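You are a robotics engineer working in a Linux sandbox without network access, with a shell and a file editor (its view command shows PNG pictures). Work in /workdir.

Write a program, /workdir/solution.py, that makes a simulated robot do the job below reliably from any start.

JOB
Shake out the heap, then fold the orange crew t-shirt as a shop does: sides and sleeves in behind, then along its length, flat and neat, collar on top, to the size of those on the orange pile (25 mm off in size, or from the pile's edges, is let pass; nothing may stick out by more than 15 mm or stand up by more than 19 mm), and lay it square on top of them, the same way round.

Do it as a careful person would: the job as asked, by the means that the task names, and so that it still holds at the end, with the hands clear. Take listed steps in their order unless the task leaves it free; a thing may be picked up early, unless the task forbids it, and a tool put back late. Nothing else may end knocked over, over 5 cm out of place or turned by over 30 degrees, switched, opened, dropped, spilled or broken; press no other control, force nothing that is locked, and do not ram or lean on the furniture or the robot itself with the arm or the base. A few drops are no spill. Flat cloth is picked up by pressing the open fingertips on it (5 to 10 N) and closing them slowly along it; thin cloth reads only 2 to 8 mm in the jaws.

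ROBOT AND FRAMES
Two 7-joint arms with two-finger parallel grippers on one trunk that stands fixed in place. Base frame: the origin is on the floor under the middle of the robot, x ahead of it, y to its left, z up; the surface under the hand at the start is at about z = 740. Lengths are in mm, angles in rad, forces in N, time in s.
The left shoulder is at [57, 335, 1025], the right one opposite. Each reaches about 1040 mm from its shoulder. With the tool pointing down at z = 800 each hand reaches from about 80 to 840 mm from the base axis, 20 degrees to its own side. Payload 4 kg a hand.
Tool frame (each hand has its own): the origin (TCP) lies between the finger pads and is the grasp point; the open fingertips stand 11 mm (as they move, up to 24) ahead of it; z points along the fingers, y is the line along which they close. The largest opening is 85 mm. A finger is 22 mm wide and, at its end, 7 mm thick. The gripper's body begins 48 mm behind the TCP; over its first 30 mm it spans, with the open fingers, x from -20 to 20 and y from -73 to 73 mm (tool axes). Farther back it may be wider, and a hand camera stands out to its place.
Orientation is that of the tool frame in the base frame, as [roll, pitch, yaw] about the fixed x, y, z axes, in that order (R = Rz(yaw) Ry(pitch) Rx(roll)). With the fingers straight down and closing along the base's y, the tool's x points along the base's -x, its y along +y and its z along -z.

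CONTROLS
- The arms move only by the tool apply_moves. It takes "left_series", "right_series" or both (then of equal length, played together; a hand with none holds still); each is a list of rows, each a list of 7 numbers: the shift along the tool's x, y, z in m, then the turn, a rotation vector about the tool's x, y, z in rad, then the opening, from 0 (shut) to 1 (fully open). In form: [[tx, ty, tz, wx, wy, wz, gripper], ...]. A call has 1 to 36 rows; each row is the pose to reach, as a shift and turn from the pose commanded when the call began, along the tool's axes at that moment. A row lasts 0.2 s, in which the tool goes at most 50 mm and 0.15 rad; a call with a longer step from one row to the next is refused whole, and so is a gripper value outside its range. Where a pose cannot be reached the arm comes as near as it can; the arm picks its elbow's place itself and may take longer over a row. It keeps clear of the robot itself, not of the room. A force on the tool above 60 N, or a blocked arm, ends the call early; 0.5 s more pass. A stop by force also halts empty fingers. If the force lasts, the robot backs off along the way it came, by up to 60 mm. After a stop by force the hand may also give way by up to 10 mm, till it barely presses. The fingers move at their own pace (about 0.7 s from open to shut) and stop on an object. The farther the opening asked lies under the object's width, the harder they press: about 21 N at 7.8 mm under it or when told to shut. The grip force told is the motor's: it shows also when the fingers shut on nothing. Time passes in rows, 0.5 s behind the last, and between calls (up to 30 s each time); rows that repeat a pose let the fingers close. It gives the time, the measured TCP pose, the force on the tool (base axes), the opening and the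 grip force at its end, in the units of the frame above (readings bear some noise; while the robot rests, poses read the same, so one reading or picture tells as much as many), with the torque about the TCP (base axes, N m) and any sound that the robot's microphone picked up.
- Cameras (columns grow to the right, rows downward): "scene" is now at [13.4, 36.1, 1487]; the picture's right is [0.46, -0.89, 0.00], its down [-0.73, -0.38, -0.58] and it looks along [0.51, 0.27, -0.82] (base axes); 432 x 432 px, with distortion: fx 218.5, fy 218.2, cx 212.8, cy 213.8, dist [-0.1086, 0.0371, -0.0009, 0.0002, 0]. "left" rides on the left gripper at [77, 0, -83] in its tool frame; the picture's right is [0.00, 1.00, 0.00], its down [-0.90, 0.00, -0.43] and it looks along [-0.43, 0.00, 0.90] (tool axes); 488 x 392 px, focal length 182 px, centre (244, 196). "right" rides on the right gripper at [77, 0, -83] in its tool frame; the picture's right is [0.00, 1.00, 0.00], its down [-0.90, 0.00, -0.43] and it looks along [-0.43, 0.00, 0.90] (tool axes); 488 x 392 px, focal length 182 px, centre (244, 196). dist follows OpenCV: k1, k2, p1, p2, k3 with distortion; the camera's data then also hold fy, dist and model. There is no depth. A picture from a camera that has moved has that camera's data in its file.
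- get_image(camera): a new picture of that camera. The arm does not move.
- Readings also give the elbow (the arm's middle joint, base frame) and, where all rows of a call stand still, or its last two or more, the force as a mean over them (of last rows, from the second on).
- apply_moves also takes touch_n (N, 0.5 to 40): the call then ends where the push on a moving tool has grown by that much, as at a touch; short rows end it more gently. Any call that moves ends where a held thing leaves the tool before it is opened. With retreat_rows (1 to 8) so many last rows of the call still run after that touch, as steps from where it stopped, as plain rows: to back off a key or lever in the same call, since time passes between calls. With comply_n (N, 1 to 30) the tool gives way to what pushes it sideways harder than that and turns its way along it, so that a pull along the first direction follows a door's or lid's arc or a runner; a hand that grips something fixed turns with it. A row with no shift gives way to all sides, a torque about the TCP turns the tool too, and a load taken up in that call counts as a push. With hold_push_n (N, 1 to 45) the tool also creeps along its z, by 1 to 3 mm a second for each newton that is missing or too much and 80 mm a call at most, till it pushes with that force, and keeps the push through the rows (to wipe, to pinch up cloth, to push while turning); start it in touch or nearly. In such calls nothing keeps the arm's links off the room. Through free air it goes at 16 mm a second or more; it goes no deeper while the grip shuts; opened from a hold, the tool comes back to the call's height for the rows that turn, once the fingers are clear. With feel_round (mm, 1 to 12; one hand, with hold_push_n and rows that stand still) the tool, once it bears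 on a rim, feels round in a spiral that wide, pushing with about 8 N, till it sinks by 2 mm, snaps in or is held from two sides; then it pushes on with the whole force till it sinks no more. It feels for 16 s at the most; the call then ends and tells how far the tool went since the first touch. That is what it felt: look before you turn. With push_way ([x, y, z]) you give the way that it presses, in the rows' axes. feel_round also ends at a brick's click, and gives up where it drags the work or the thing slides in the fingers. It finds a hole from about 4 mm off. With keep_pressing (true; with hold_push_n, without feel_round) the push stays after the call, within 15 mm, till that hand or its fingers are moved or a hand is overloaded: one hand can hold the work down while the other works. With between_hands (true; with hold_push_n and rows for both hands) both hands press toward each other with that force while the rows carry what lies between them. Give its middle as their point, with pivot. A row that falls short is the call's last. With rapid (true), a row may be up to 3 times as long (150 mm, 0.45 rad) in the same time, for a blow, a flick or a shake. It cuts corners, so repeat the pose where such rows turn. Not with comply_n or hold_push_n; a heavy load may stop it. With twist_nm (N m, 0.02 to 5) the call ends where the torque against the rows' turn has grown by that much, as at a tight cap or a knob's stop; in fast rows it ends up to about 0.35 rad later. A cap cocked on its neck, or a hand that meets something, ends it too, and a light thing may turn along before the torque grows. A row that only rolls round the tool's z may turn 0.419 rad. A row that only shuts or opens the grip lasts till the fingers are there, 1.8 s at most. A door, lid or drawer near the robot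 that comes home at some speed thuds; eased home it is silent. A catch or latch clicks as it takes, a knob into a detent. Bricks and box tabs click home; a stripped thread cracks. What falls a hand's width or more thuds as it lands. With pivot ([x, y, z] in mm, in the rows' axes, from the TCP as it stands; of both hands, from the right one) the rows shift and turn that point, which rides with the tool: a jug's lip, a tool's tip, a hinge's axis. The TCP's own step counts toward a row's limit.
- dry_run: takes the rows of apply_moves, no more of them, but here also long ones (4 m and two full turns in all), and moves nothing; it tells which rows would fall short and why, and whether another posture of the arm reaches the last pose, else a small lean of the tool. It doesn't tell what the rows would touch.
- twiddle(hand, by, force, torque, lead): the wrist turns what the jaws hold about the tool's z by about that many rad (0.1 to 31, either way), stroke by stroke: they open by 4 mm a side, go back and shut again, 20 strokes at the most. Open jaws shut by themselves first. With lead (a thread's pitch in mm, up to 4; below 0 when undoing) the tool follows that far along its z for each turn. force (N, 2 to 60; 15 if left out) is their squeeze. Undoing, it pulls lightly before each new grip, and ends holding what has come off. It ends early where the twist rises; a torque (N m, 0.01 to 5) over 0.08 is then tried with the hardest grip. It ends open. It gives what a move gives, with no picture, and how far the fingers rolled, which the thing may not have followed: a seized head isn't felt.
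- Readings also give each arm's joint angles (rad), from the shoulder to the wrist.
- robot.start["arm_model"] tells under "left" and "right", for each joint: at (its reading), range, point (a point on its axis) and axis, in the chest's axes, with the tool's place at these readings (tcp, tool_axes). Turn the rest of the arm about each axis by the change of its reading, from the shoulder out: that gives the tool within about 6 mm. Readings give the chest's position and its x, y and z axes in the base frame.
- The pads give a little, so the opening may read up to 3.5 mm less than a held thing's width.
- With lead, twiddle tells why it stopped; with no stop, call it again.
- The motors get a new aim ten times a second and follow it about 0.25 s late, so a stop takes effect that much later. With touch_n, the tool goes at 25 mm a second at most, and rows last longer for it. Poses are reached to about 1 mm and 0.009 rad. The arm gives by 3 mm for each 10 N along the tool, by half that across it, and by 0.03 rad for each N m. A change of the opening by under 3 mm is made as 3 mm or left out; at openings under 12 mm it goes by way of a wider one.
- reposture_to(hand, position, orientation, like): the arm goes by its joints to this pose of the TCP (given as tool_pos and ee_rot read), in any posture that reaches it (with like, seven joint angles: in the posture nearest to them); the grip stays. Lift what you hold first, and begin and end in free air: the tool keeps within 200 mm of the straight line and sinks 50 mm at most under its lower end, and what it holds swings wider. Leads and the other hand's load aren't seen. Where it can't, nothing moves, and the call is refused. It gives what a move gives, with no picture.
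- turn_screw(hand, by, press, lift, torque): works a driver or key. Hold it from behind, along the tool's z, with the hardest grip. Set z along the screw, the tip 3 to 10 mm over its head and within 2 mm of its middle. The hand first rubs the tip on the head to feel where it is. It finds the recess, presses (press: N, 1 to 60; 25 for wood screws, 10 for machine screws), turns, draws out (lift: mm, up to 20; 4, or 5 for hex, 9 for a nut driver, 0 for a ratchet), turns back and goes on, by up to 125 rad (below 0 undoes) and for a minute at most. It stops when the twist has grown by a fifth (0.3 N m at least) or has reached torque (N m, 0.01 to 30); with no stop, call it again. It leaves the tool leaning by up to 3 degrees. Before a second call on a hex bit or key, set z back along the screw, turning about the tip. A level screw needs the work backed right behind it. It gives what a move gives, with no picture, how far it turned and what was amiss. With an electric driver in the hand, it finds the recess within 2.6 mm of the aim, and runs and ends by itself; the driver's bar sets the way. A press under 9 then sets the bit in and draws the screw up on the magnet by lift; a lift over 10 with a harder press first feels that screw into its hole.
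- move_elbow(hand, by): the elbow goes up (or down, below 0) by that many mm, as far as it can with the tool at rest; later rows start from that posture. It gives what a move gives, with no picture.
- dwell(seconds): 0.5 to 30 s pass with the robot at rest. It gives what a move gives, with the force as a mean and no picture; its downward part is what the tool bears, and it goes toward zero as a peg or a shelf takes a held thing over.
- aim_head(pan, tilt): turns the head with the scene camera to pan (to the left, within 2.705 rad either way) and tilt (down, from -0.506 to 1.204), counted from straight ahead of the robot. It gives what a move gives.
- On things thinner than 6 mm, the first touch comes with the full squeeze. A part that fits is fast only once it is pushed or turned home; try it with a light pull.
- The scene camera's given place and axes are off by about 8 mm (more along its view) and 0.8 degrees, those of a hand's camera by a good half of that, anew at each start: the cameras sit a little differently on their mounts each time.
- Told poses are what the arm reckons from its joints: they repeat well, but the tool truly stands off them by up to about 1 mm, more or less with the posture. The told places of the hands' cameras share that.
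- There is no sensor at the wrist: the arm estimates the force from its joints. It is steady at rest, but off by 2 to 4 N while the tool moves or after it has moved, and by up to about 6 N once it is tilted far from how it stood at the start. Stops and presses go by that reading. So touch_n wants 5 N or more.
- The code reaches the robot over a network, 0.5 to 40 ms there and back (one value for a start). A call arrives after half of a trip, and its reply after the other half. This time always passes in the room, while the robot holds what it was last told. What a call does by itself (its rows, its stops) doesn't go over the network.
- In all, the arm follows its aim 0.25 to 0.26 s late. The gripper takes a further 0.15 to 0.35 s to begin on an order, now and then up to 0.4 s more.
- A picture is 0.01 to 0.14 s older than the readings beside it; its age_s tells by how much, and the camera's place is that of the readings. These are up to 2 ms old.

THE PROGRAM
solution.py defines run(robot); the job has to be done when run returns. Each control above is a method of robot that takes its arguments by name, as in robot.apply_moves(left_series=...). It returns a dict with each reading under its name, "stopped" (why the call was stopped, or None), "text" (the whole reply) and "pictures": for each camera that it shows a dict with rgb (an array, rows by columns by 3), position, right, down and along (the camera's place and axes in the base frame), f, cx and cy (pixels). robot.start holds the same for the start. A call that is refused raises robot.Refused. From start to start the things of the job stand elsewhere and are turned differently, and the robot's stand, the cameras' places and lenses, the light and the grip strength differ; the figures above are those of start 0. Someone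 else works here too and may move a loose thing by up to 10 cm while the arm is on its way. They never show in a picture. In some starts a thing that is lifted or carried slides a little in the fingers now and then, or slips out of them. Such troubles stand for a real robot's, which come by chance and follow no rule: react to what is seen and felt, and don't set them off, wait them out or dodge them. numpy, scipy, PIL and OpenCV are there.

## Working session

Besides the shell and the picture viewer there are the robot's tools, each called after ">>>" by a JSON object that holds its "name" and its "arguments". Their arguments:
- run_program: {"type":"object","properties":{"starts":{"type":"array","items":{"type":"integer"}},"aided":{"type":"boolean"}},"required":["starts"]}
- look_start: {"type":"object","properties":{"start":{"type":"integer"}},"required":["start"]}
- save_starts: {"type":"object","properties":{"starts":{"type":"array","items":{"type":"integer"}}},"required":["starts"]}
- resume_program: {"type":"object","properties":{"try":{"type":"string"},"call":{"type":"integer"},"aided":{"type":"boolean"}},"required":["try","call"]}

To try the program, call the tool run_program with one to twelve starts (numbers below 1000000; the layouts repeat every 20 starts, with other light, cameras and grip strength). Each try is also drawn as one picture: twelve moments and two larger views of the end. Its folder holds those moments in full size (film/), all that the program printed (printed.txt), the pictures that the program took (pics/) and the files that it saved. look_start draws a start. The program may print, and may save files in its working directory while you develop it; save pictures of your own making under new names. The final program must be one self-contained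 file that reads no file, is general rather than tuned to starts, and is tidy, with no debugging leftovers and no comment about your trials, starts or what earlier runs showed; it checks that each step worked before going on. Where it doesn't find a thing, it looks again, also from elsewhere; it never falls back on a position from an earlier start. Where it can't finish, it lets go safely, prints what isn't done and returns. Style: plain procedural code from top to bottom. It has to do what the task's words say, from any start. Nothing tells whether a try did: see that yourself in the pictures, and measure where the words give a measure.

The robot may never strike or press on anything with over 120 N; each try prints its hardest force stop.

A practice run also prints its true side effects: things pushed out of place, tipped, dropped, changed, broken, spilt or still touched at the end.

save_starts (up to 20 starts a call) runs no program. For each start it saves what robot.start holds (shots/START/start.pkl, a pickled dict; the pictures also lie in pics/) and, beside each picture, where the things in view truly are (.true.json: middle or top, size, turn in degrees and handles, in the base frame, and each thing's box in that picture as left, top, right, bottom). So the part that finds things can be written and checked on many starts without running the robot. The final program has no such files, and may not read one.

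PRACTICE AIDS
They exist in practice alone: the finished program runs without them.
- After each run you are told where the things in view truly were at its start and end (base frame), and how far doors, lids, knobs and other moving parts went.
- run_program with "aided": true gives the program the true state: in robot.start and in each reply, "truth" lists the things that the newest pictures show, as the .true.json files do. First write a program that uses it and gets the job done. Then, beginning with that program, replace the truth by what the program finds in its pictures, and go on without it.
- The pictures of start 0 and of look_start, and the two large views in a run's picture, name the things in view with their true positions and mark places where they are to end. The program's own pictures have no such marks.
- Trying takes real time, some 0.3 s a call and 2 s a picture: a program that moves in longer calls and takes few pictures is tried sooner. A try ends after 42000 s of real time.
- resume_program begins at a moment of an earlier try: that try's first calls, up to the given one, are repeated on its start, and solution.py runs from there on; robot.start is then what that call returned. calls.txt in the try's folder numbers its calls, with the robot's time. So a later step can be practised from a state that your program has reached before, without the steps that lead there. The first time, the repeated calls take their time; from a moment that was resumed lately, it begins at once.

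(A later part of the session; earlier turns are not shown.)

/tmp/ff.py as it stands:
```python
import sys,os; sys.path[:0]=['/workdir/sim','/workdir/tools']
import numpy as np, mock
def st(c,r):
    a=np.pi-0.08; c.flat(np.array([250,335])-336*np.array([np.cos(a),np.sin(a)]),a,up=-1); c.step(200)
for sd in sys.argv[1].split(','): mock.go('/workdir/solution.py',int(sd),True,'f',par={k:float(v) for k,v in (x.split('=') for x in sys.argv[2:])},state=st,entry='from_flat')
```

```bash
cd /workdir; cat src/c_vision.py src/d_fit.py
```

```text
# ---------------------------------------------------------------- pictures

CELL = 3.0
GRID = np.stack(np.meshgrid(np.arange(150, 1050, CELL), np.arange(-620, 840, CELL), indexing="ij"), -1)
ORANGE = 0.19


def snap(camera):
    """A picture, with how orange each pixel is and which pixels the hand's open fingers leave free."""
    reply = state["robot"].get_image(camera=camera)
    trace_truth(camera, reply)  # DEV
    picture = prepared(reply["pictures"][camera], camera)
    return {**picture, **state["head"]} if camera == "scene" else picture


def prepared(picture, camera):
    colour = cv2.GaussianBlur(picture["rgb"].astype(np.float32), (0, 0), 0.6)
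    rows, columns = np.indices(colour.shape[:2])
    below, aside = rows - picture["cy"], np.abs(columns - picture["cx"])
    free = (below < 22 + 0.4 * np.maximum(aside - 115, 0)) | ((aside < 48) & (below < 105)) | (camera == "scene")
    return {**picture, "free": free.astype(np.float32), "shade": np.log(colour[..., 0] + 10),
            "orange": (colour[..., 0] - colour[..., 2]) / (colour.sum(-1) + 20)}


def pixels(picture, points):
    """Columns and rows at which points appear; off the picture for those that do not."""
    ray = np.asarray(points, float) - picture["position"]
    depth = np.maximum(ray @ picture["along"], 1.0)
    x, y = ray @ picture["right"] / depth, ray @ picture["down"] / depth
    r2 = x * x + y * y
    k1, k2, p1, p2, k3 = picture["dist"] if picture.get("dist") is not None else np.zeros(5)
    gain = 1 + k1 * r2 + k2 * r2 ** 2 + k3 * r2 ** 3
    column = picture["cx"] + picture["f"] * (x * gain + 2 * p1 * x * y + p2 * (r2 + 2 * x * x))
    row = picture["cy"] + picture.get("fy", picture["f"]) * (y * gain + p1 * (r2 + 2 * y * y) + 2 * p2 * x * y)
    return [np.where((depth < 20) | (r2 > 3.5), -9, value).astype(np.float32) for value in (column, row)]


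def orange_at(pictures, points):
    """How orange a grid of points looks in the first picture that shows each; zero where none does."""
    orange = np.zeros(points.shape[:2], np.float32)
    for picture in reversed(pictures):
        place = pixels(picture, points)
        shown = cv2.remap(picture["free"], *place, cv2.INTER_LINEAR) > 0.99
        orange = np.where(shown, cv2.remap(picture["orange"], *place, cv2.INTER_LINEAR), orange)
    return orange


def patches(orange, places, smallest):
    """The orange patches of a grid: outline, area, middle and the places of the lettering on each."""
    cell = distance(places[0, 0], places[0, 1])
    level = max(ORANGE, 0.5 * np.median(orange[orange > ORANGE])) if np.any(orange > ORANGE) else ORANGE
    mask = cv2.morphologyEx((orange > level).astype(np.uint8), cv2.MORPH_OPEN, np.ones((3, 3), np.uint8))
    found = []
    for contour in cv2.findContours(mask, cv2.RETR_EXTERNAL, cv2.CHAIN_APPROX_NONE)[0]:
        filled = cv2.fillPoly(np.zeros_like(mask), [contour], 1)
        if filled.sum() * cell ** 2 > smallest:
            inner = cv2.erode(filled, np.ones((9, 9), np.uint8)) > 0
            pale = inner & (orange < 0.8 * np.median(orange[filled > 0]))
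            found.append({"outline": places[contour[:, 0, 1], contour[:, 0, 0]], "area": filled.sum() * cell ** 2,
                          "middle": places[filled > 0].mean(0), "lettering": places[pale]})
    return found


def shirt_in(pictures, z=TABLE + 4):
    """The shirt as it lies on the table, told apart from the pile."""
    orange = orange_at(pictures, at_height(GRID, z))
    orange[np.all(np.abs(unplaced(state["pile"], GRID)) < state["pile"]["size"] / 2 + [35, 25], -1)] = 0
    found = [patch for patch in patches(orange, GRID, 4000) if patch["outline"][:, 1].max() > state["pile"]["origin"][1] + 100]
    if not found:
        raise Setback("the shirt is not to be seen on the table")
    return max(found, key=lambda patch: patch["area"])


def hanging_in(picture, below, across):
    """The cloth that hangs in the upright plane through a point, as (offset along across, height)."""
    places = np.stack(np.meshgrid(np.arange(-520, 520, 4.0), np.arange(TABLE - 120, below[2] + 40, 4.0), indexing="ij"), -1)
    points = at_height(below, 0) + places[..., :1] * at_height(across, 0) + places[..., 1:] * UP
    orange = orange_at([picture], points)
    ray = points - picture["position"]
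    for z in (TABLE, state["pile"]["top"]):
        behind = picture["position"][:2] + ray[..., :2] * (z - picture["position"][2]) / np.minimum(ray[..., 2:], -1)
        orange[np.all(np.abs(unplaced(state["pile"], behind)) < state["pile"]["size"] / 2 + 32, -1)] = 0
    found = [patch for patch in patches(orange, places, 9000) if patch["outline"][:, 1].max() > below[2] - 300]
    if not found:
        raise Setback("no cloth hangs from the hands")
    return max(found, key=lambda patch: patch["area"])


def rectangle_of(outline):
    """The frame of an oblong patch: its middle, the bearing of its long side and its size."""
    corners = cv2.boxPoints(cv2.minAreaRect(outline.astype(np.float32))).astype(float)
    long_side = max(corners[1] - corners[0], corners[2] - corners[1], key=np.linalg.norm)
    frame = {"origin": corners.mean(0), "angle": wrapped(2 * angle_of(long_side)) / 2}
    for _ in range(3):
        local = unplaced(frame, outline)
        half = np.ptp(local, axis=0) / 2
        sides = [np.polyfit(*local[(np.abs(local[:, 0]) < 0.7 * half[0]) & (s * local[:, 1] > 0)].T, 1) for s in (-1, 1)]
        frame = {"origin": placed(frame, [(local[:, 0].min() + local[:, 0].max()) / 2, (sides[0][1] + sides[1][1]) / 2]),
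                 "angle": frame["angle"] + (sides[0][0] + sides[1][0]) / 2}
    return {**frame, "size": np.array([2 * half[0], sides[1][1] - sides[0][1]])}


def tip_of(outline, direction, inset):
    """A place to pinch, just inside the outline's farthest point in a direction."""
    tip = outline[np.argmax(outline @ direction)]
    near = outline[np.linalg.norm(outline - tip, axis=1) < 50]
    return tip - inset * unit(unit(tip - near.mean(0)) + 0.5 * np.asarray(direction))


def behind_arms(picture, points):
    """Which of these points an arm may hide from the head's camera."""
    links = []
    for hand in HANDS:
        pose = measured(hand)
        joints = [SHOULDER[hand], state["reply"][hand + "_elbow"],
                  *(pose["at"] + pose["axes"] @ point for point in ([0, 0, -HAND_LENGTH], [40, 0, -170], [25, 0, -70]))]
        links += [np.linspace(first, second, 14) for first, second in zip(joints, joints[1:])]
    arms, rays = np.vstack(links) - picture["position"], points - picture["position"]
    along = rays @ arms.T / np.linalg.norm(rays, axis=1, keepdims=True)
    return ((arms ** 2).sum(1) - along ** 2).min(1) < 66 ** 2


def edge_gaps(picture, points, normals, z, reach):
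    """How far out along each normal the cloth's edge lies from each point; NaN where none shows."""
    steps = np.arange(-reach, reach + 1, 2.0)
    orange = orange_at([picture], at_height(points[:, None] + steps[:, None] * normals[:, None], z))
    level = 0.5 * np.median(orange[orange > ORANGE]) if np.any(orange > ORANGE) else ORANGE
    ends = (orange[:, :-1] > level) & (orange[:, 1:] <= level)
    last = ends.shape[1] - 1 - ends[:, ::-1].argmax(1)
    inside, outside = (orange[np.arange(len(points)), last + step] for step in (0, 1))
    shown = ends.any(1) & ~behind_arms(picture, at_height(points + steps[last, None] * normals, z))
    return np.where(shown, steps[last] + 2 * (inside - level) / np.maximum(inside - outside, 1e-6), np.nan)


def bow_of(gaps):
    """The parabola through gaps that are spaced from -1 to 1; some of them are NaN and some are stray."""
    seen = np.isfinite(gaps)
    if seen.sum() < 6:
        return np.zeros(3)
    rows, curve = np.vander(np.linspace(-1, 1, len(gaps))[seen], 3), np.array([0, 0, np.median(gaps[seen])])
    for width in (30, 20, 12, 9):
        weighted = rows.T / (1 + ((gaps[seen] - rows @ curve) / width) ** 2) ** 2
        curve = np.linalg.solve(weighted @ rows + np.diag([0.2, 0.05, 1e-6]), weighted @ gaps[seen])
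    return curve


def adjust_head_camera(shirt):
    """Correct the head camera's place, so that it sees the shirt's outline where the hand's camera does."""
    picture = snap("scene")
    rim, normals = resample(shirt["outline"], 10)
    gaps = edge_gaps(picture, rim, normals, TABLE + 4, 36)
    rim, normals, gaps = (values[np.isfinite(gaps)] for values in (rim, normals, gaps))
    rays = at_height(rim + gaps[:, None] * normals, TABLE + 4) - picture["position"]

    def misses(change):
        place, ways = picture["position"] + 8 * change[:3], rays @ rotation(0.012 * change[3:]).T
        hits = place + ways * (TABLE + 4 - place[2]) / ways[:, 2:]
        return ((hits[:, :2] - rim) * normals).sum(1)

    effects = np.stack([misses(step) - misses(np.zeros(6)) for step in np.eye(6)], 1)
    change = np.zeros(6)
    for width in (20, 12, 8, 6, 4, 4, 3, 3):
        weighted = effects.T / (1 + (misses(change) / width) ** 2) ** 2
        change -= np.linalg.solve(weighted @ effects + 30 * np.eye(6), weighted @ misses(change) + 30 * change)
    log("head", change, len(gaps), np.mean(np.abs(misses(change)) < 3))  # DEV
    state["head"] = {"position": picture["position"] + 8 * change[:3],
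                     **{axis: rotation(0.012 * change[3:]) @ picture[axis] for axis in ("right", "down", "along")}}


def faint_line(picture, frame, start, along, across, reach, marks):
    """How far across from a start a faint line on the cloth lies; marks pairs offsets from it with their brightness."""
    offsets, lengths = np.arange(-reach - 10, reach + 11.0), np.linspace(0, 1, 45)
    responses = []
    for slope in np.arange(-14, 15, 2):
        local = start + lengths[:, None, None] * (along + slope * np.array(across)) + offsets[:, None] * across
        shade = cv2.remap(picture["shade"], *pixels(picture, at_height(placed(frame, local), TABLE + 8)), cv2.INTER_LINEAR)
        response = sum(weight * np.roll(gaussian_filter1d(shade, 1.5, axis=1), -offset, axis=1) for offset, weight in marks)
        responses.append(np.sort(response, axis=0)[8:-8].mean(0)[10:-10])
    log("faint", np.max(responses) * 100, np.max(responses) / np.std(responses))  # DEV
    return np.max(responses, axis=0).argmax() - reach


def heights_at(pictures, places, levels):
    """The height of the cloth over a grid of places: the level at which two pictures, side by side, show the same grain.

    Where they match at no level, the lowest is given.
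    """
    def blurred(image, width):
        return cv2.GaussianBlur(image, (0, 0), width)

    grains = [picture["shade"] - gaussian_filter1d(picture["shade"], 2, axis=1) for picture in pictures]
    grains = [grain / np.sqrt(blurred(grain ** 2, 2.5) + 2e-5) for grain in grains]
    likeness = []
    for z in levels:
        a, b = (cv2.remap(grain, *pixels(picture, at_height(places, z)), cv2.INTER_CUBIC) for grain, picture in zip(grains, pictures))
        likeness.append(blurred(a * b, 5) / np.sqrt(blurred(a * a, 5) * blurred(b * b, 5) + 1e-9))
    best = np.where(np.max(likeness, axis=0) > 0.45, np.argmax(likeness, axis=0), 0).astype(np.uint8)
    return blurred(levels[cv2.medianBlur(best, 9)], 2)


# ---------------------------------------------------------------- the shirt's pattern

# Half the outline of the shirt lying flat, as (across from the middle, up from the hem).
HALF_PATTERN = np.array([(0, 656), (25, 657), (50, 662), (75, 673), (140, 641), (210, 616), (371, 515),
                         (298, 391), (250, 398), (243, 0), (0, 0)], float)
PATTERN = np.vstack([HALF_PATTERN[::-1], HALF_PATTERN[1:-1] * [-1, 1]])
HALF_WIDTH, LENGTH, LETTERING = 243.0, 673.0, 457.0


def resample(polygon, step, smooth=7.0):
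    """Evenly spaced points round a closed polygon, and their outward normals."""
    closed = np.vstack([polygon, polygon[:1]]).astype(float)
    along = np.r_[0, np.cumsum(np.linalg.norm(np.diff(closed, axis=0), axis=1))]
    marks = np.linspace(0, along[-1], max(int(along[-1] / step), 8), endpoint=False)
    points = np.stack([np.interp(marks, along, closed[:, k]) for k in (0, 1)], 1)
    tangent = gaussian_filter1d(points, smooth / step, axis=0, order=1, mode="wrap")
    normals = np.sign(cv2.contourArea(points.astype(np.float32), True)) * tangent[:, ::-1] * [1, -1]
    return points, normals / (np.linalg.norm(normals, axis=1, keepdims=True) + 1e-9)


EDGE, EDGE_NORMALS = resample(PATTERN, 10)
EDGE_WEIGHT = np.where(EDGE[:, 1] < 380, 0.55, np.where(np.abs(EDGE[:, 0]) < 90, 2.0, 1.2))


def settle(fit, rim, normals):
    """Slide and turn the pattern onto a rim, noting how well each point of its edge is met."""
    fit, tree = dict(fit), cKDTree(np.hstack([rim, 22 * normals]))
    for width in (24, 18, 14, 12, 10, 10, 10):
        points = placed(fit, EDGE)
        far, i = tree.query(np.hstack([points, 22 * turned(EDGE_NORMALS, fit["angle"])]))
        fit["met"] = np.exp(-0.5 * (far / width) ** 2)
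        weight = fit["met"] + 1e-6
        middle = weight @ points / weight.sum()
        arm = points - middle
        rows = np.c_[normals[i], (arm[:, 0] * normals[i, 1] - arm[:, 1] * normals[i, 0]) / 200]
        gap = ((rim[i] - points) * normals[i]).sum(1)
        step = np.linalg.solve(rows.T @ (rows * weight[:, None]) + 0.3 * np.eye(3), rows.T @ (gap * weight))
        fit["origin"] = turned(fit["origin"] - middle, step[2] / 200) + middle + step[:2]
        fit["angle"] += step[2] / 200
    return fit


def depth_in(polygon, points):
    """How far each point lies inside the polygon; below zero outside."""
    polygon = np.asarray(polygon, np.float32)
    return np.array([cv2.pointPolygonTest(polygon, (float(x), float(y)), True) for x, y in points])


def filling(outline, step):
    low = outline.min(0)
    mask = np.zeros(((outline.max(0) - low) / step).astype(int) + 2, np.uint8)
    cv2.fillPoly(mask, [np.round((outline - low) / step).astype(np.int32)[:, ::-1]], 1)
    return np.argwhere(mask) * step + low


def best_spot(shirt, frame, hand, direction, margin, reach=1005.0):
    """The place that the hand reaches, a margin inside the outline, that lies farthest in a direction of the frame."""
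    places = filling(shirt["outline"], CELL)
    places = places[(cKDTree(shirt["outline"]).query(places)[0] > margin) & within_reach(hand, places, reach)]
    if not len(places):
        raise Setback("the shirt is out of reach")
    local = unplaced(frame, places)
    return local[np.argmax(local @ direction)]


def fit_pattern(shirt):
    """The pose of the pattern that explains most of the outline of a partly open shirt."""
    rim, normals = resample(shirt["outline"], 4)
    guesses = []
    for angle in np.arange(0, 2 * np.pi, 0.07):
        i, j = np.nonzero(turned(EDGE_NORMALS, angle) @ normals[::2].T > 0.94)
        cells = np.round((rim[::2][j] - turned(EDGE - [0, LETTERING], angle)[i]) / 12).astype(int)
        low = cells.min(0)
        votes = np.zeros(cells.max(0) - low + 1, np.float32)
        np.add.at(votes, tuple((cells - low).T), EDGE_WEIGHT[i])
        votes = cv2.GaussianBlur(votes, (0, 0), 0.9)
        best = np.unravel_index(votes.argmax(), votes.shape)
        guesses.append((votes.max(), angle, (best + low) * 12.0 - turned([0, LETTERING], angle)))
    inner = filling(shirt["outline"], 15)
    fits = []
    for _, angle, origin in sorted(guesses, key=lambda guess: -guess[0])[:36]:
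        fit = settle({"angle": angle, "origin": origin}, rim, normals)
        spill = np.mean(depth_in(PATTERN, unplaced(fit, inner)) < -15)
        in_band = np.all(np.abs(unplaced(fit, shirt["lettering"]) - [0, LETTERING]) < [110, 40], axis=1)
        fit["ink"] = in_band.sum() * CELL ** 2
        fit["score"] = 10 * fit["met"] @ EDGE_WEIGHT - 2500 * spill + min(fit["ink"] / 8, 150)
        fits.append(fit)
    return max(fits, key=lambda fit: fit["score"])


def anchored(frame, shirt, direction, level):
    """The frame, tied to the part of the outline that lies beyond a level in one of its directions."""
    rim, normals = resample(unplaced(frame, shirt["outline"]), 8)
    part = rim @ direction > level
    return {**frame, "rim": rim[part], "normals": normals[part]}


def follow(frame, picture):
    """Where an anchored frame has slid to, as the head's camera sees it, and what share of its rim is in place."""
    rim, normals = placed(frame, frame["rim"]), turned(frame["normals"], frame["angle"])
    gaps, middle = edge_gaps(picture, rim, normals, TABLE + 5, 44), rim.mean(0)
    effects = np.c_[normals, (turned(rim - middle, np.pi / 2) * normals).sum(1) / 200]
    step = np.zeros(3)
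    for width in (25, 16, 11, 8, 6, 6):
        weight = np.nan_to_num(1 / (1 + ((gaps - effects @ step) / width) ** 2) ** 2)
        step = np.linalg.solve(effects.T * weight @ effects + np.diag([1.5, 1.5, 25]), effects.T * weight @ np.nan_to_num(gaps))
    in_view = max(np.sum(~behind_arms(picture, at_height(rim, TABLE))), 20)
    log("follow", step, weight.sum(), in_view, len(rim))  # DEV
    return {**frame, "origin": turned(frame["origin"] - middle, step[2] / 200) + middle + step[:2],
            "angle": frame["angle"] + step[2] / 200, "in place": weight.sum() / in_view}


def share_met(fit, across, up):
    """How well the shirt follows the pattern's edge within a range across and a range up."""
    part = (EDGE[:, 0] >= min(across)) & (EDGE[:, 0] <= max(across)) & (EDGE[:, 1] >= up[0]) & (EDGE[:, 1] <= up[1])
    return float(fit["met"][part].mean())


def edges_across(local, side, levels):
    """How far across the outline's left (side 1) or right (-1) edge lies at some levels up."""
    bands = [side * local[np.abs(local[:, 1] - level) < 8, 0] for level in levels]
    if sum(len(band) > 0 for band in bands) < 0.8 * len(bands):
        raise Setback("the shirt has lost its shape")
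    return np.interp(levels, *np.transpose([(level, side * band.max()) for level, band in zip(levels, bands) if len(band)]))


def edge_line(local, side, up):
    """Slope and offset of that edge within a range up."""
    levels = np.linspace(*up, 12)
    return np.polyfit(levels, edges_across(local, side, levels), 1)


def edge_at(local, across, sense):
    """How far up (sense 1) or down (-1) the outline reaches at a place across."""
    near = local[np.abs(local[:, 0] - across) < 12, 1]
    if not len(near):
        raise Setback("the shirt has lost its shape")
    return sense * np.max(sense * near)
```

```bash
cd /workdir; ls tools sim runs | head -150; cat tools/ff.py tools/tops.py tools/corners.py tools/truth.py; ls runs | grep 016
```

```text
runs:
002_start1
003_start0
004_start1
004_start10
004_start12
004_start13
004_start16
004_start17
004_start2
004_start3
004_start5
004_start6
004_start7
004_start9
005_start100
005_start101
005_start102
005_start103
005_start104
005_start105
005_start106
005_start107
005_start108
005_start109
005_start110
005_start111
006_start108
007_start108
009_start100
009_start101
009_start102
009_start103
010_start112
010_start113
010_start114
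010_start115
010_start116
010_start117
010_start118
010_start119
010_start120
010_start121
010_start122
010_start123
011_start124
011_start125
011_start126
011_start127
011_start128
011_start129
011_start130
011_start131
011_start132
011_start133
011_start134
011_start135
012_start136
012_start137
012_start138
012_start139
012_start140
012_start141
012_start142
012_start143
012_start144
012_start145
012_start146
012_start147
013_start148
013_start149
013_start150
013_start151
013_start152
013_start153
013_start154
013_start155
013_start156
013_start157
013_start158
013_start159
014_start160
014_start161
014_start162
014_start163
014_start164
014_start165
014_start166
014_start167
014_start168
014_start169
014_start170
014_start171
015_start172
015_start173
015_start174
015_start175
015_start176
015_start177
015_start178
015_start179
015_start180
015_start181
015_start182
015_start183
016_start184
016_start185
016_start186
016_start187
016_start188
016_start189
016_start190
016_start191
016_start195
016_start196
016_start197
016_start198

sim:
cloth.py
gen.py
heaps
jit.py
kern.py
kin.py
mock.py
pins.py

tools:
clr.py
corner.py
corners.py
crop.py
ed.py
endv.py
ff.py
flap.py
flaps.py
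grip.py
hmap.py
lenfold.py
looks.py
overlay.py
sheet.py
sides.py
stage.py
t1.py
t2.py
t3.py
t4.py
import sys,os; sys.path[:0]=['/workdir/sim','/workdir/tools']
import numpy as np, mock
def st(c,r):
    a=np.pi+0.07; c.flat(np.array([930,250])+336*np.array([np.cos(a),np.sin(a)]),a,up=-1); c.step(200)
for sd in sys.argv[1].split(','): mock.go('/workdir/solution.py',int(sd),True,'f',par={k:float(v) for k,v in (x.split('=') for x in sys.argv[2:])},state=st,entry='from_flat')
"""tops.py NAME DIR t1 t2 ... : mock top views at times (or n=K evenly from t0)"""
import sys,pickle,re; sys.path[:0]=['/workdir/sim','/workdir/tools']
import numpy as np, pins, os
S=pins.Sim(**eval(os.environ.get('PAR','{}'))); d=None
for a in sys.argv[2:]:
    if '/' in a:
        d=a; F=pickle.load(open(d+'/frames.pkl','rb')); v=list(map(float,re.search(r'origin=\[(.*?),(.*?)\] angle=(\S+)',open(d+'/log.txt').read()).groups())); S.pile=v; continue
    for t in (np.linspace(*map(float,a.split(':')[:2]),int(a.split(':')[2])) if ':' in a else [float(a)]):
        f=min(F,key=lambda f:abs(f[0]-t)); S.top(c=(600,float(os.environ.get("CY",170))),size=1100,px=380,txt='%s %.1f'%(d[-4:],f[0]),X=f[1].astype(float))
pins.sheet(S.ims,4,sys.argv[1])
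"""corners.py DIRS: true hem corners (left, right) as (down from the neck, across) before/while/after the length fold, hanging and at the end"""
import sys,re,numpy as np
for d in sys.argv[1:]:
    L=open(d+'/log.txt').read().split('\n')
    F=[x for x in L if ' FIT ' in x]
    if not F: continue
    a=float(re.search(r'angle=(\S+)',F[-1]).group(1))-np.pi/2
    S=[i for i,l in enumerate(L) if re.match(r'[\d.]+ (strip|side) ',l) or 'fold_length' in l or 'fold_hem' in l]
    i0=[i for i,l in enumerate(L) if re.search(r'look<fold_',l)][1:]
    if not i0: continue
    out=[]; last=None
    for l in L[i0[0]:]:
        if 'own_corners' not in l: continue
        g=lambda k:np.array(eval(re.search(r'[{ ]'+k+r'=(\[\[.*?\]\]|\[.*?\]|[-\d.]+)',l).group(1)),float)
        o,n=g('own_corners'),g('neck'); ang=a; s=1
        if n[1]<-50:
            ang=float(re.findall(r'pile \{origin=\S+ angle=(\S+)','\n'.join(L))[-1]); s=-1
        R=np.array([[np.cos(ang),-np.sin(ang)],[np.sin(ang),np.cos(ang)]])
        q=(o[:2,:2]-n[:2])@R*[s,1]
        tag='H' if n[2]>800 else 'E' if s<0 else ''
        t='%s(%d,%d|%d,%d)'%(tag,*q.ravel())
        if last is None or np.abs(q-last).max()>6: out.append(t)
        last=q
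    print(d[5:8],d[-3:],' '.join(out))
"""truth.py DIRS: true end state in the frame of the pile's top shirt (aided runs)"""
import sys,re,numpy as np
for d in sys.argv[1:]:
    L=open(d+'/log.txt').read().split('\n')
    T=[l for l in L if 'top_z=' in l and 'size=[286' in l and 'corners' in l]
    E=[l for l in L if ' END ' in l]
    if not T or not E: print(d[-3:],'no end'); continue
    l=T[-1]
    g=lambda k:np.array(eval(re.search(r'[{ ]'+k+r'=(\[\[.*?\]\]|\[.*?\]|[-\d.]+)',l).group(1)),float)
    b=np.array(re.search(r'centre=\[([-\d.]+),([-\d.]+),[-\d.]+\] size=\[286,372,20\] yaw=([-\d.]+)',l).groups(),float)
    a=np.radians(b[2]+90); R=np.array([[np.cos(a),-np.sin(a)],[np.sin(a),np.cos(a)]])
    f=lambda p:((p[...,:2]-b[:2])@R).round().astype(int).tolist()
    P=[x for x in L if ' packet ' in x]
    tops=[int(x) for x in re.findall(r'[{ ]top_z=(\d+)','\n'.join(T))]
    print(d[-3:],'L',P[-1].split()[-1] if P else '', 'top',list(dict.fromkeys(tops[-8:])),'c',f(g('centre')),'neck',f(g('neck')),'corners',f(g('corners')),'own',f(g('own_corners')),E[-1].split(' ',1)[1])
016_start184
016_start185
016_start186
016_start187
016_start188
016_start189
016_start190
016_start191
016_start195
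016_start196
016_start197
016_start198
```

```bash
cd /workdir; python3 tools/stage.py s2 6 "look<fold" left 1 200 1000 20 480 1.7 748 runs/016_start*; N=6 python3 tools/overlay.py ov runs/016_start*; for d in runs/016_start18[4-8]; do echo $d; grep -E " (crease|sleeve|short|side|hem|packet|strip|SETBACK|END|REFUSED) " $d/log.txt | cut -c1-230; done
```

```text
runs/016_start184
54.2 crease [-0.93,243] 14 [-248,571]
65.0 sleeve -248 571 [-248,559]
67.8 short {left=-11 right=-6.01} -5.22 [-14,-11,-9,-7.91,-7.06,-6.95,-6.46,-4.78,nan,nan,nan,nan,nan,nan,-8]
73.7 side {right=[344,498] left=[232,20]} [2.91,2.46,-0.32,-1.94,-1.49,0.31,2.11,3.91,2.54,2.01,1.48,-1.11,1.78,8,20] 1.15
84.5 short {left=5.05 right=12} 4.78 [4.05,1.62,5.23,8.00,9,9,7.53,5.32,5.96,6.73,8,12,14,18,19]
86.3 short {left=1.89 right=0.82} 5.94 [2.94,-0.34,-0.14,3.28,2.14,-0.14,-1.60,-2.53,-2.47,-3.99,-1.72,1.05,2.63,5.58,4.70]
92.8 strip [[-116,-125,-126,-124,-127,-126,-109],[125,128,128,130,127,133,136]] -10 676
92.8 hem -2.22 [-118,123] 331
105.9 short {left=-7.69 right=-16} 0.00 [-10,-6.91,-7.73,-10,-12,-14,-14,-15,-15,-16]
109.8 short {left=5.20 right=4.06} 0.00 [4.80,4.96,4.69,5.54,5.41,2.89,2.74,3.20,4.08,4.49]
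118.1 strip [[-149,-154,-157,-158,-157,-153,-135],[115,114,116,119,119,122,123]] 324 669
118.1 packet [-129,134] {left=325 right=325} 344
156.3 END 14 [14,31,15,1.72]
runs/016_start185
59.0 crease [-0.91,237] 13 [-298,563]
74.5 sleeve -298 563 [-298,497]
77.9 short {left=-2.36 right=11} -7.10 [-5.26,-2.08,-0.50,1.56,nan,nan,nan,nan,nan,nan,nan,11,13,12,2.98]
79.7 short {left=-1.88 right=2.65} -4.85 [-2.51,-1.47,-1.64,-0.84,nan,nan,nan,nan,nan,nan,nan,1.98,4.67,4.21,-7.18]
85.9 side {right=[346,517] left=[221,8]} [-0.91,-0.59,-0.88,0.30,0.32,2.71,5.41,5.12,6.41,4.69,3.59,0.96,-0.45,-2.16,1.79] 0.29
98.2 short {left=3.37 right=1.96} 8 [-0.46,2.51,3.45,4.59,2.28,-0.19,-3.36,-4.89,-3.72,-2.60,0.02,2.08,3.52,5.35,5.04]
103.7 strip [[-121,-125,-126,-126,-128,-132,-125],[116,120,123,120,124,128,131]] -20 679
103.7 hem -5.45 [-119,116] 336
117.1 short {left=1.20 right=-0.67} 0.00 [-0.18,1.50,1.94,-0.33,-3.42,-4.05,-3.06,-2.84,-1.23,nan]
125.5 strip [[-130,-134,-135,-139,-141,-140,-130],[130,131,129,127,128,128,128]] 339 676
125.5 packet [-127,133] {left=339 right=341} 336
182.3 END 33 [6.04,18,18,19]
runs/016_start186
55.5 crease [-1.18,333] 41 [-300,557]
77.0 sleeve -300 557 [-300,497]
80.3 short {left=-8 right=4.78} -5.10 [-10,-8,-6.52,-6.82,nan,nan,nan,nan,nan,nan,nan,5.26,6.37,6.70,0.53]
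86.4 side {right=[347,507] left=[236,58]} [30,25,26,24,22,23,21,21,18,15,14,11,4.07,3.53,3.15] 3.93
96.8 short {left=3.95 right=-3.78} 5.82 [nan,-0.67,1.70,3.23,3.87,1.83,-1.91,-4.56,-7.42,-8,-5.99,-3.58,-2.10,-0.60,-1.94]
102.3 strip [[-86,-99,-106,-112,-119,-129,-126],[112,123,129,131,127,133,135]] -16 677
102.3 hem -6.00 [-89,110] 327
114.6 short {left=11 right=17} 0.00 [12,11,10,10,13,14,15,15,nan,nan]
116.1 SETBACK a move was stopped: stopped in row 3 (left hand): the held thing left the tool; the commanded pose is now the measured one
120.2 strip [[-127,-128,-128,-128,-132,-132,-126],[128,133,130,130,132,132,132]] 305 683
120.2 SETBACK a fold did not give the size that it should
runs/016_start187
58.4 crease [-0.89,230] 11 [-271,550]
71.8 sleeve -271 550 [-271,497]
74.7 short {left=14 right=6.46} 5.93 [13,15,14,13,7.49,1.52,nan,nan,nan,nan,nan,nan,6.12,11,6.36]
76.6 short {left=2.85 right=0.38} 2.47 [1.97,3.43,3.61,2.32,0.46,-1.73,nan,nan,nan,nan,nan,nan,1.03,4.32,-0.82]
82.6 side {right=[339,508] left=[224,13]} [21,23,24,25,25,27,32,35,36,33,26,19,19,18,16] 18
92.3 short {left=-13 right=-4.06} 0.40 [-15,-12,-13,-12,-9,-6.99,-7.10,-7.88,-9,-8,-7.47,-4.62,-1.70,-0.92,-2.32]
95.5 short {left=-1.52 right=0.84} 6.08 [-3.57,-1.93,-0.96,-1.39,-2.00,-2.89,-4.61,-4.91,-2.84,-2.34,-2.43,-0.80,2.70,4.18,5.45]
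103.7 strip [[-87,-97,-106,-113,-136,-150,-158],[138,138,134,125,114,109,104]] -9 684
103.7 hem 4.69 [-67,156] 339
114.9 short {left=-16 right=-16} 0.00 [-16,-16,-16,-15,-16,-17,-17,-16,-16,-15]
118.5 short {left=13 right=13} 0.00 [14,13,11,10,9,10,11,12,12,13]
120.7 short {left=8 right=5.55} 0.00 [11,10,6.33,2.73,1.31,3.98,5.39,6.23,6.19,5.60]
123.6 short {left=1.16 right=2.81} 0.00 [3.15,2.30,-0.68,-2.98,-4.22,-1.43,0.23,1.22,1.81,4.28]
134.5 strip [[-105,-109,-117,-121,-124,-123,-116],[141,141,140,144,145,148,147]] 334 683
134.5 packet [-118,127] {left=337 right=337} 346
195.0 END 12 [9,-0.64,12,20]
runs/016_start188
58.1 crease [-0.93,251] 22 [-261,572]
67.9 sleeve -261 572 [-261,521]
71.0 short {left=-2.67 right=-0.33} -18 [-5.44,-4.50,-0.67,3.45,5.70,7.97,nan,nan,nan,nan,nan,nan,3.99,-3.81,-15]
72.8 short {left=-9 right=-9} -7.94 [-13,-10,-6.66,-6.48,-5.38,-4.97,-4.88,-4.02,nan,nan,nan,nan,nan,nan,-13]
79.5 side {right=[345,503] left=[236,20]} [7.63,3.10,0.81,0.75,1.44,1.75,2.06,3.11,0.09,-1.02,-2.14,-0.65,2.70,10,15] -0.65
90.5 short {left=3.57 right=9} 2.69 [1.59,3.25,3.27,3.91,6.04,7.65,6.43,5.06,5.60,4.75,5.50,7.81,10,13,15]
92.5 short {left=1.86 right=3.49} 4.15 [0.82,0.73,0.92,2.08,3.89,3.89,1.02,-1.33,-0.33,0.14,0.60,2.35,4.97,7.25,9]
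99.6 strip [[-112,-119,-122,-124,-128,-125,-107],[115,118,123,122,121,126,132]] -6.60 673
99.6 hem 3.37 [-111,117] 339
112.3 short {left=3.97 right=-0.27} 0.00 [3.81,3.65,3.64,4.66,4.45,3.85,3.22,2.10,1.09,-1.11]
120.0 strip [[-125,-129,-131,-133,-135,-136,-137],[125,127,127,128,127,128,126]] 340 667
120.0 packet [-122,128] {left=341 right=343} 325
162.1 END 9 [9,9,13,0.43]
```

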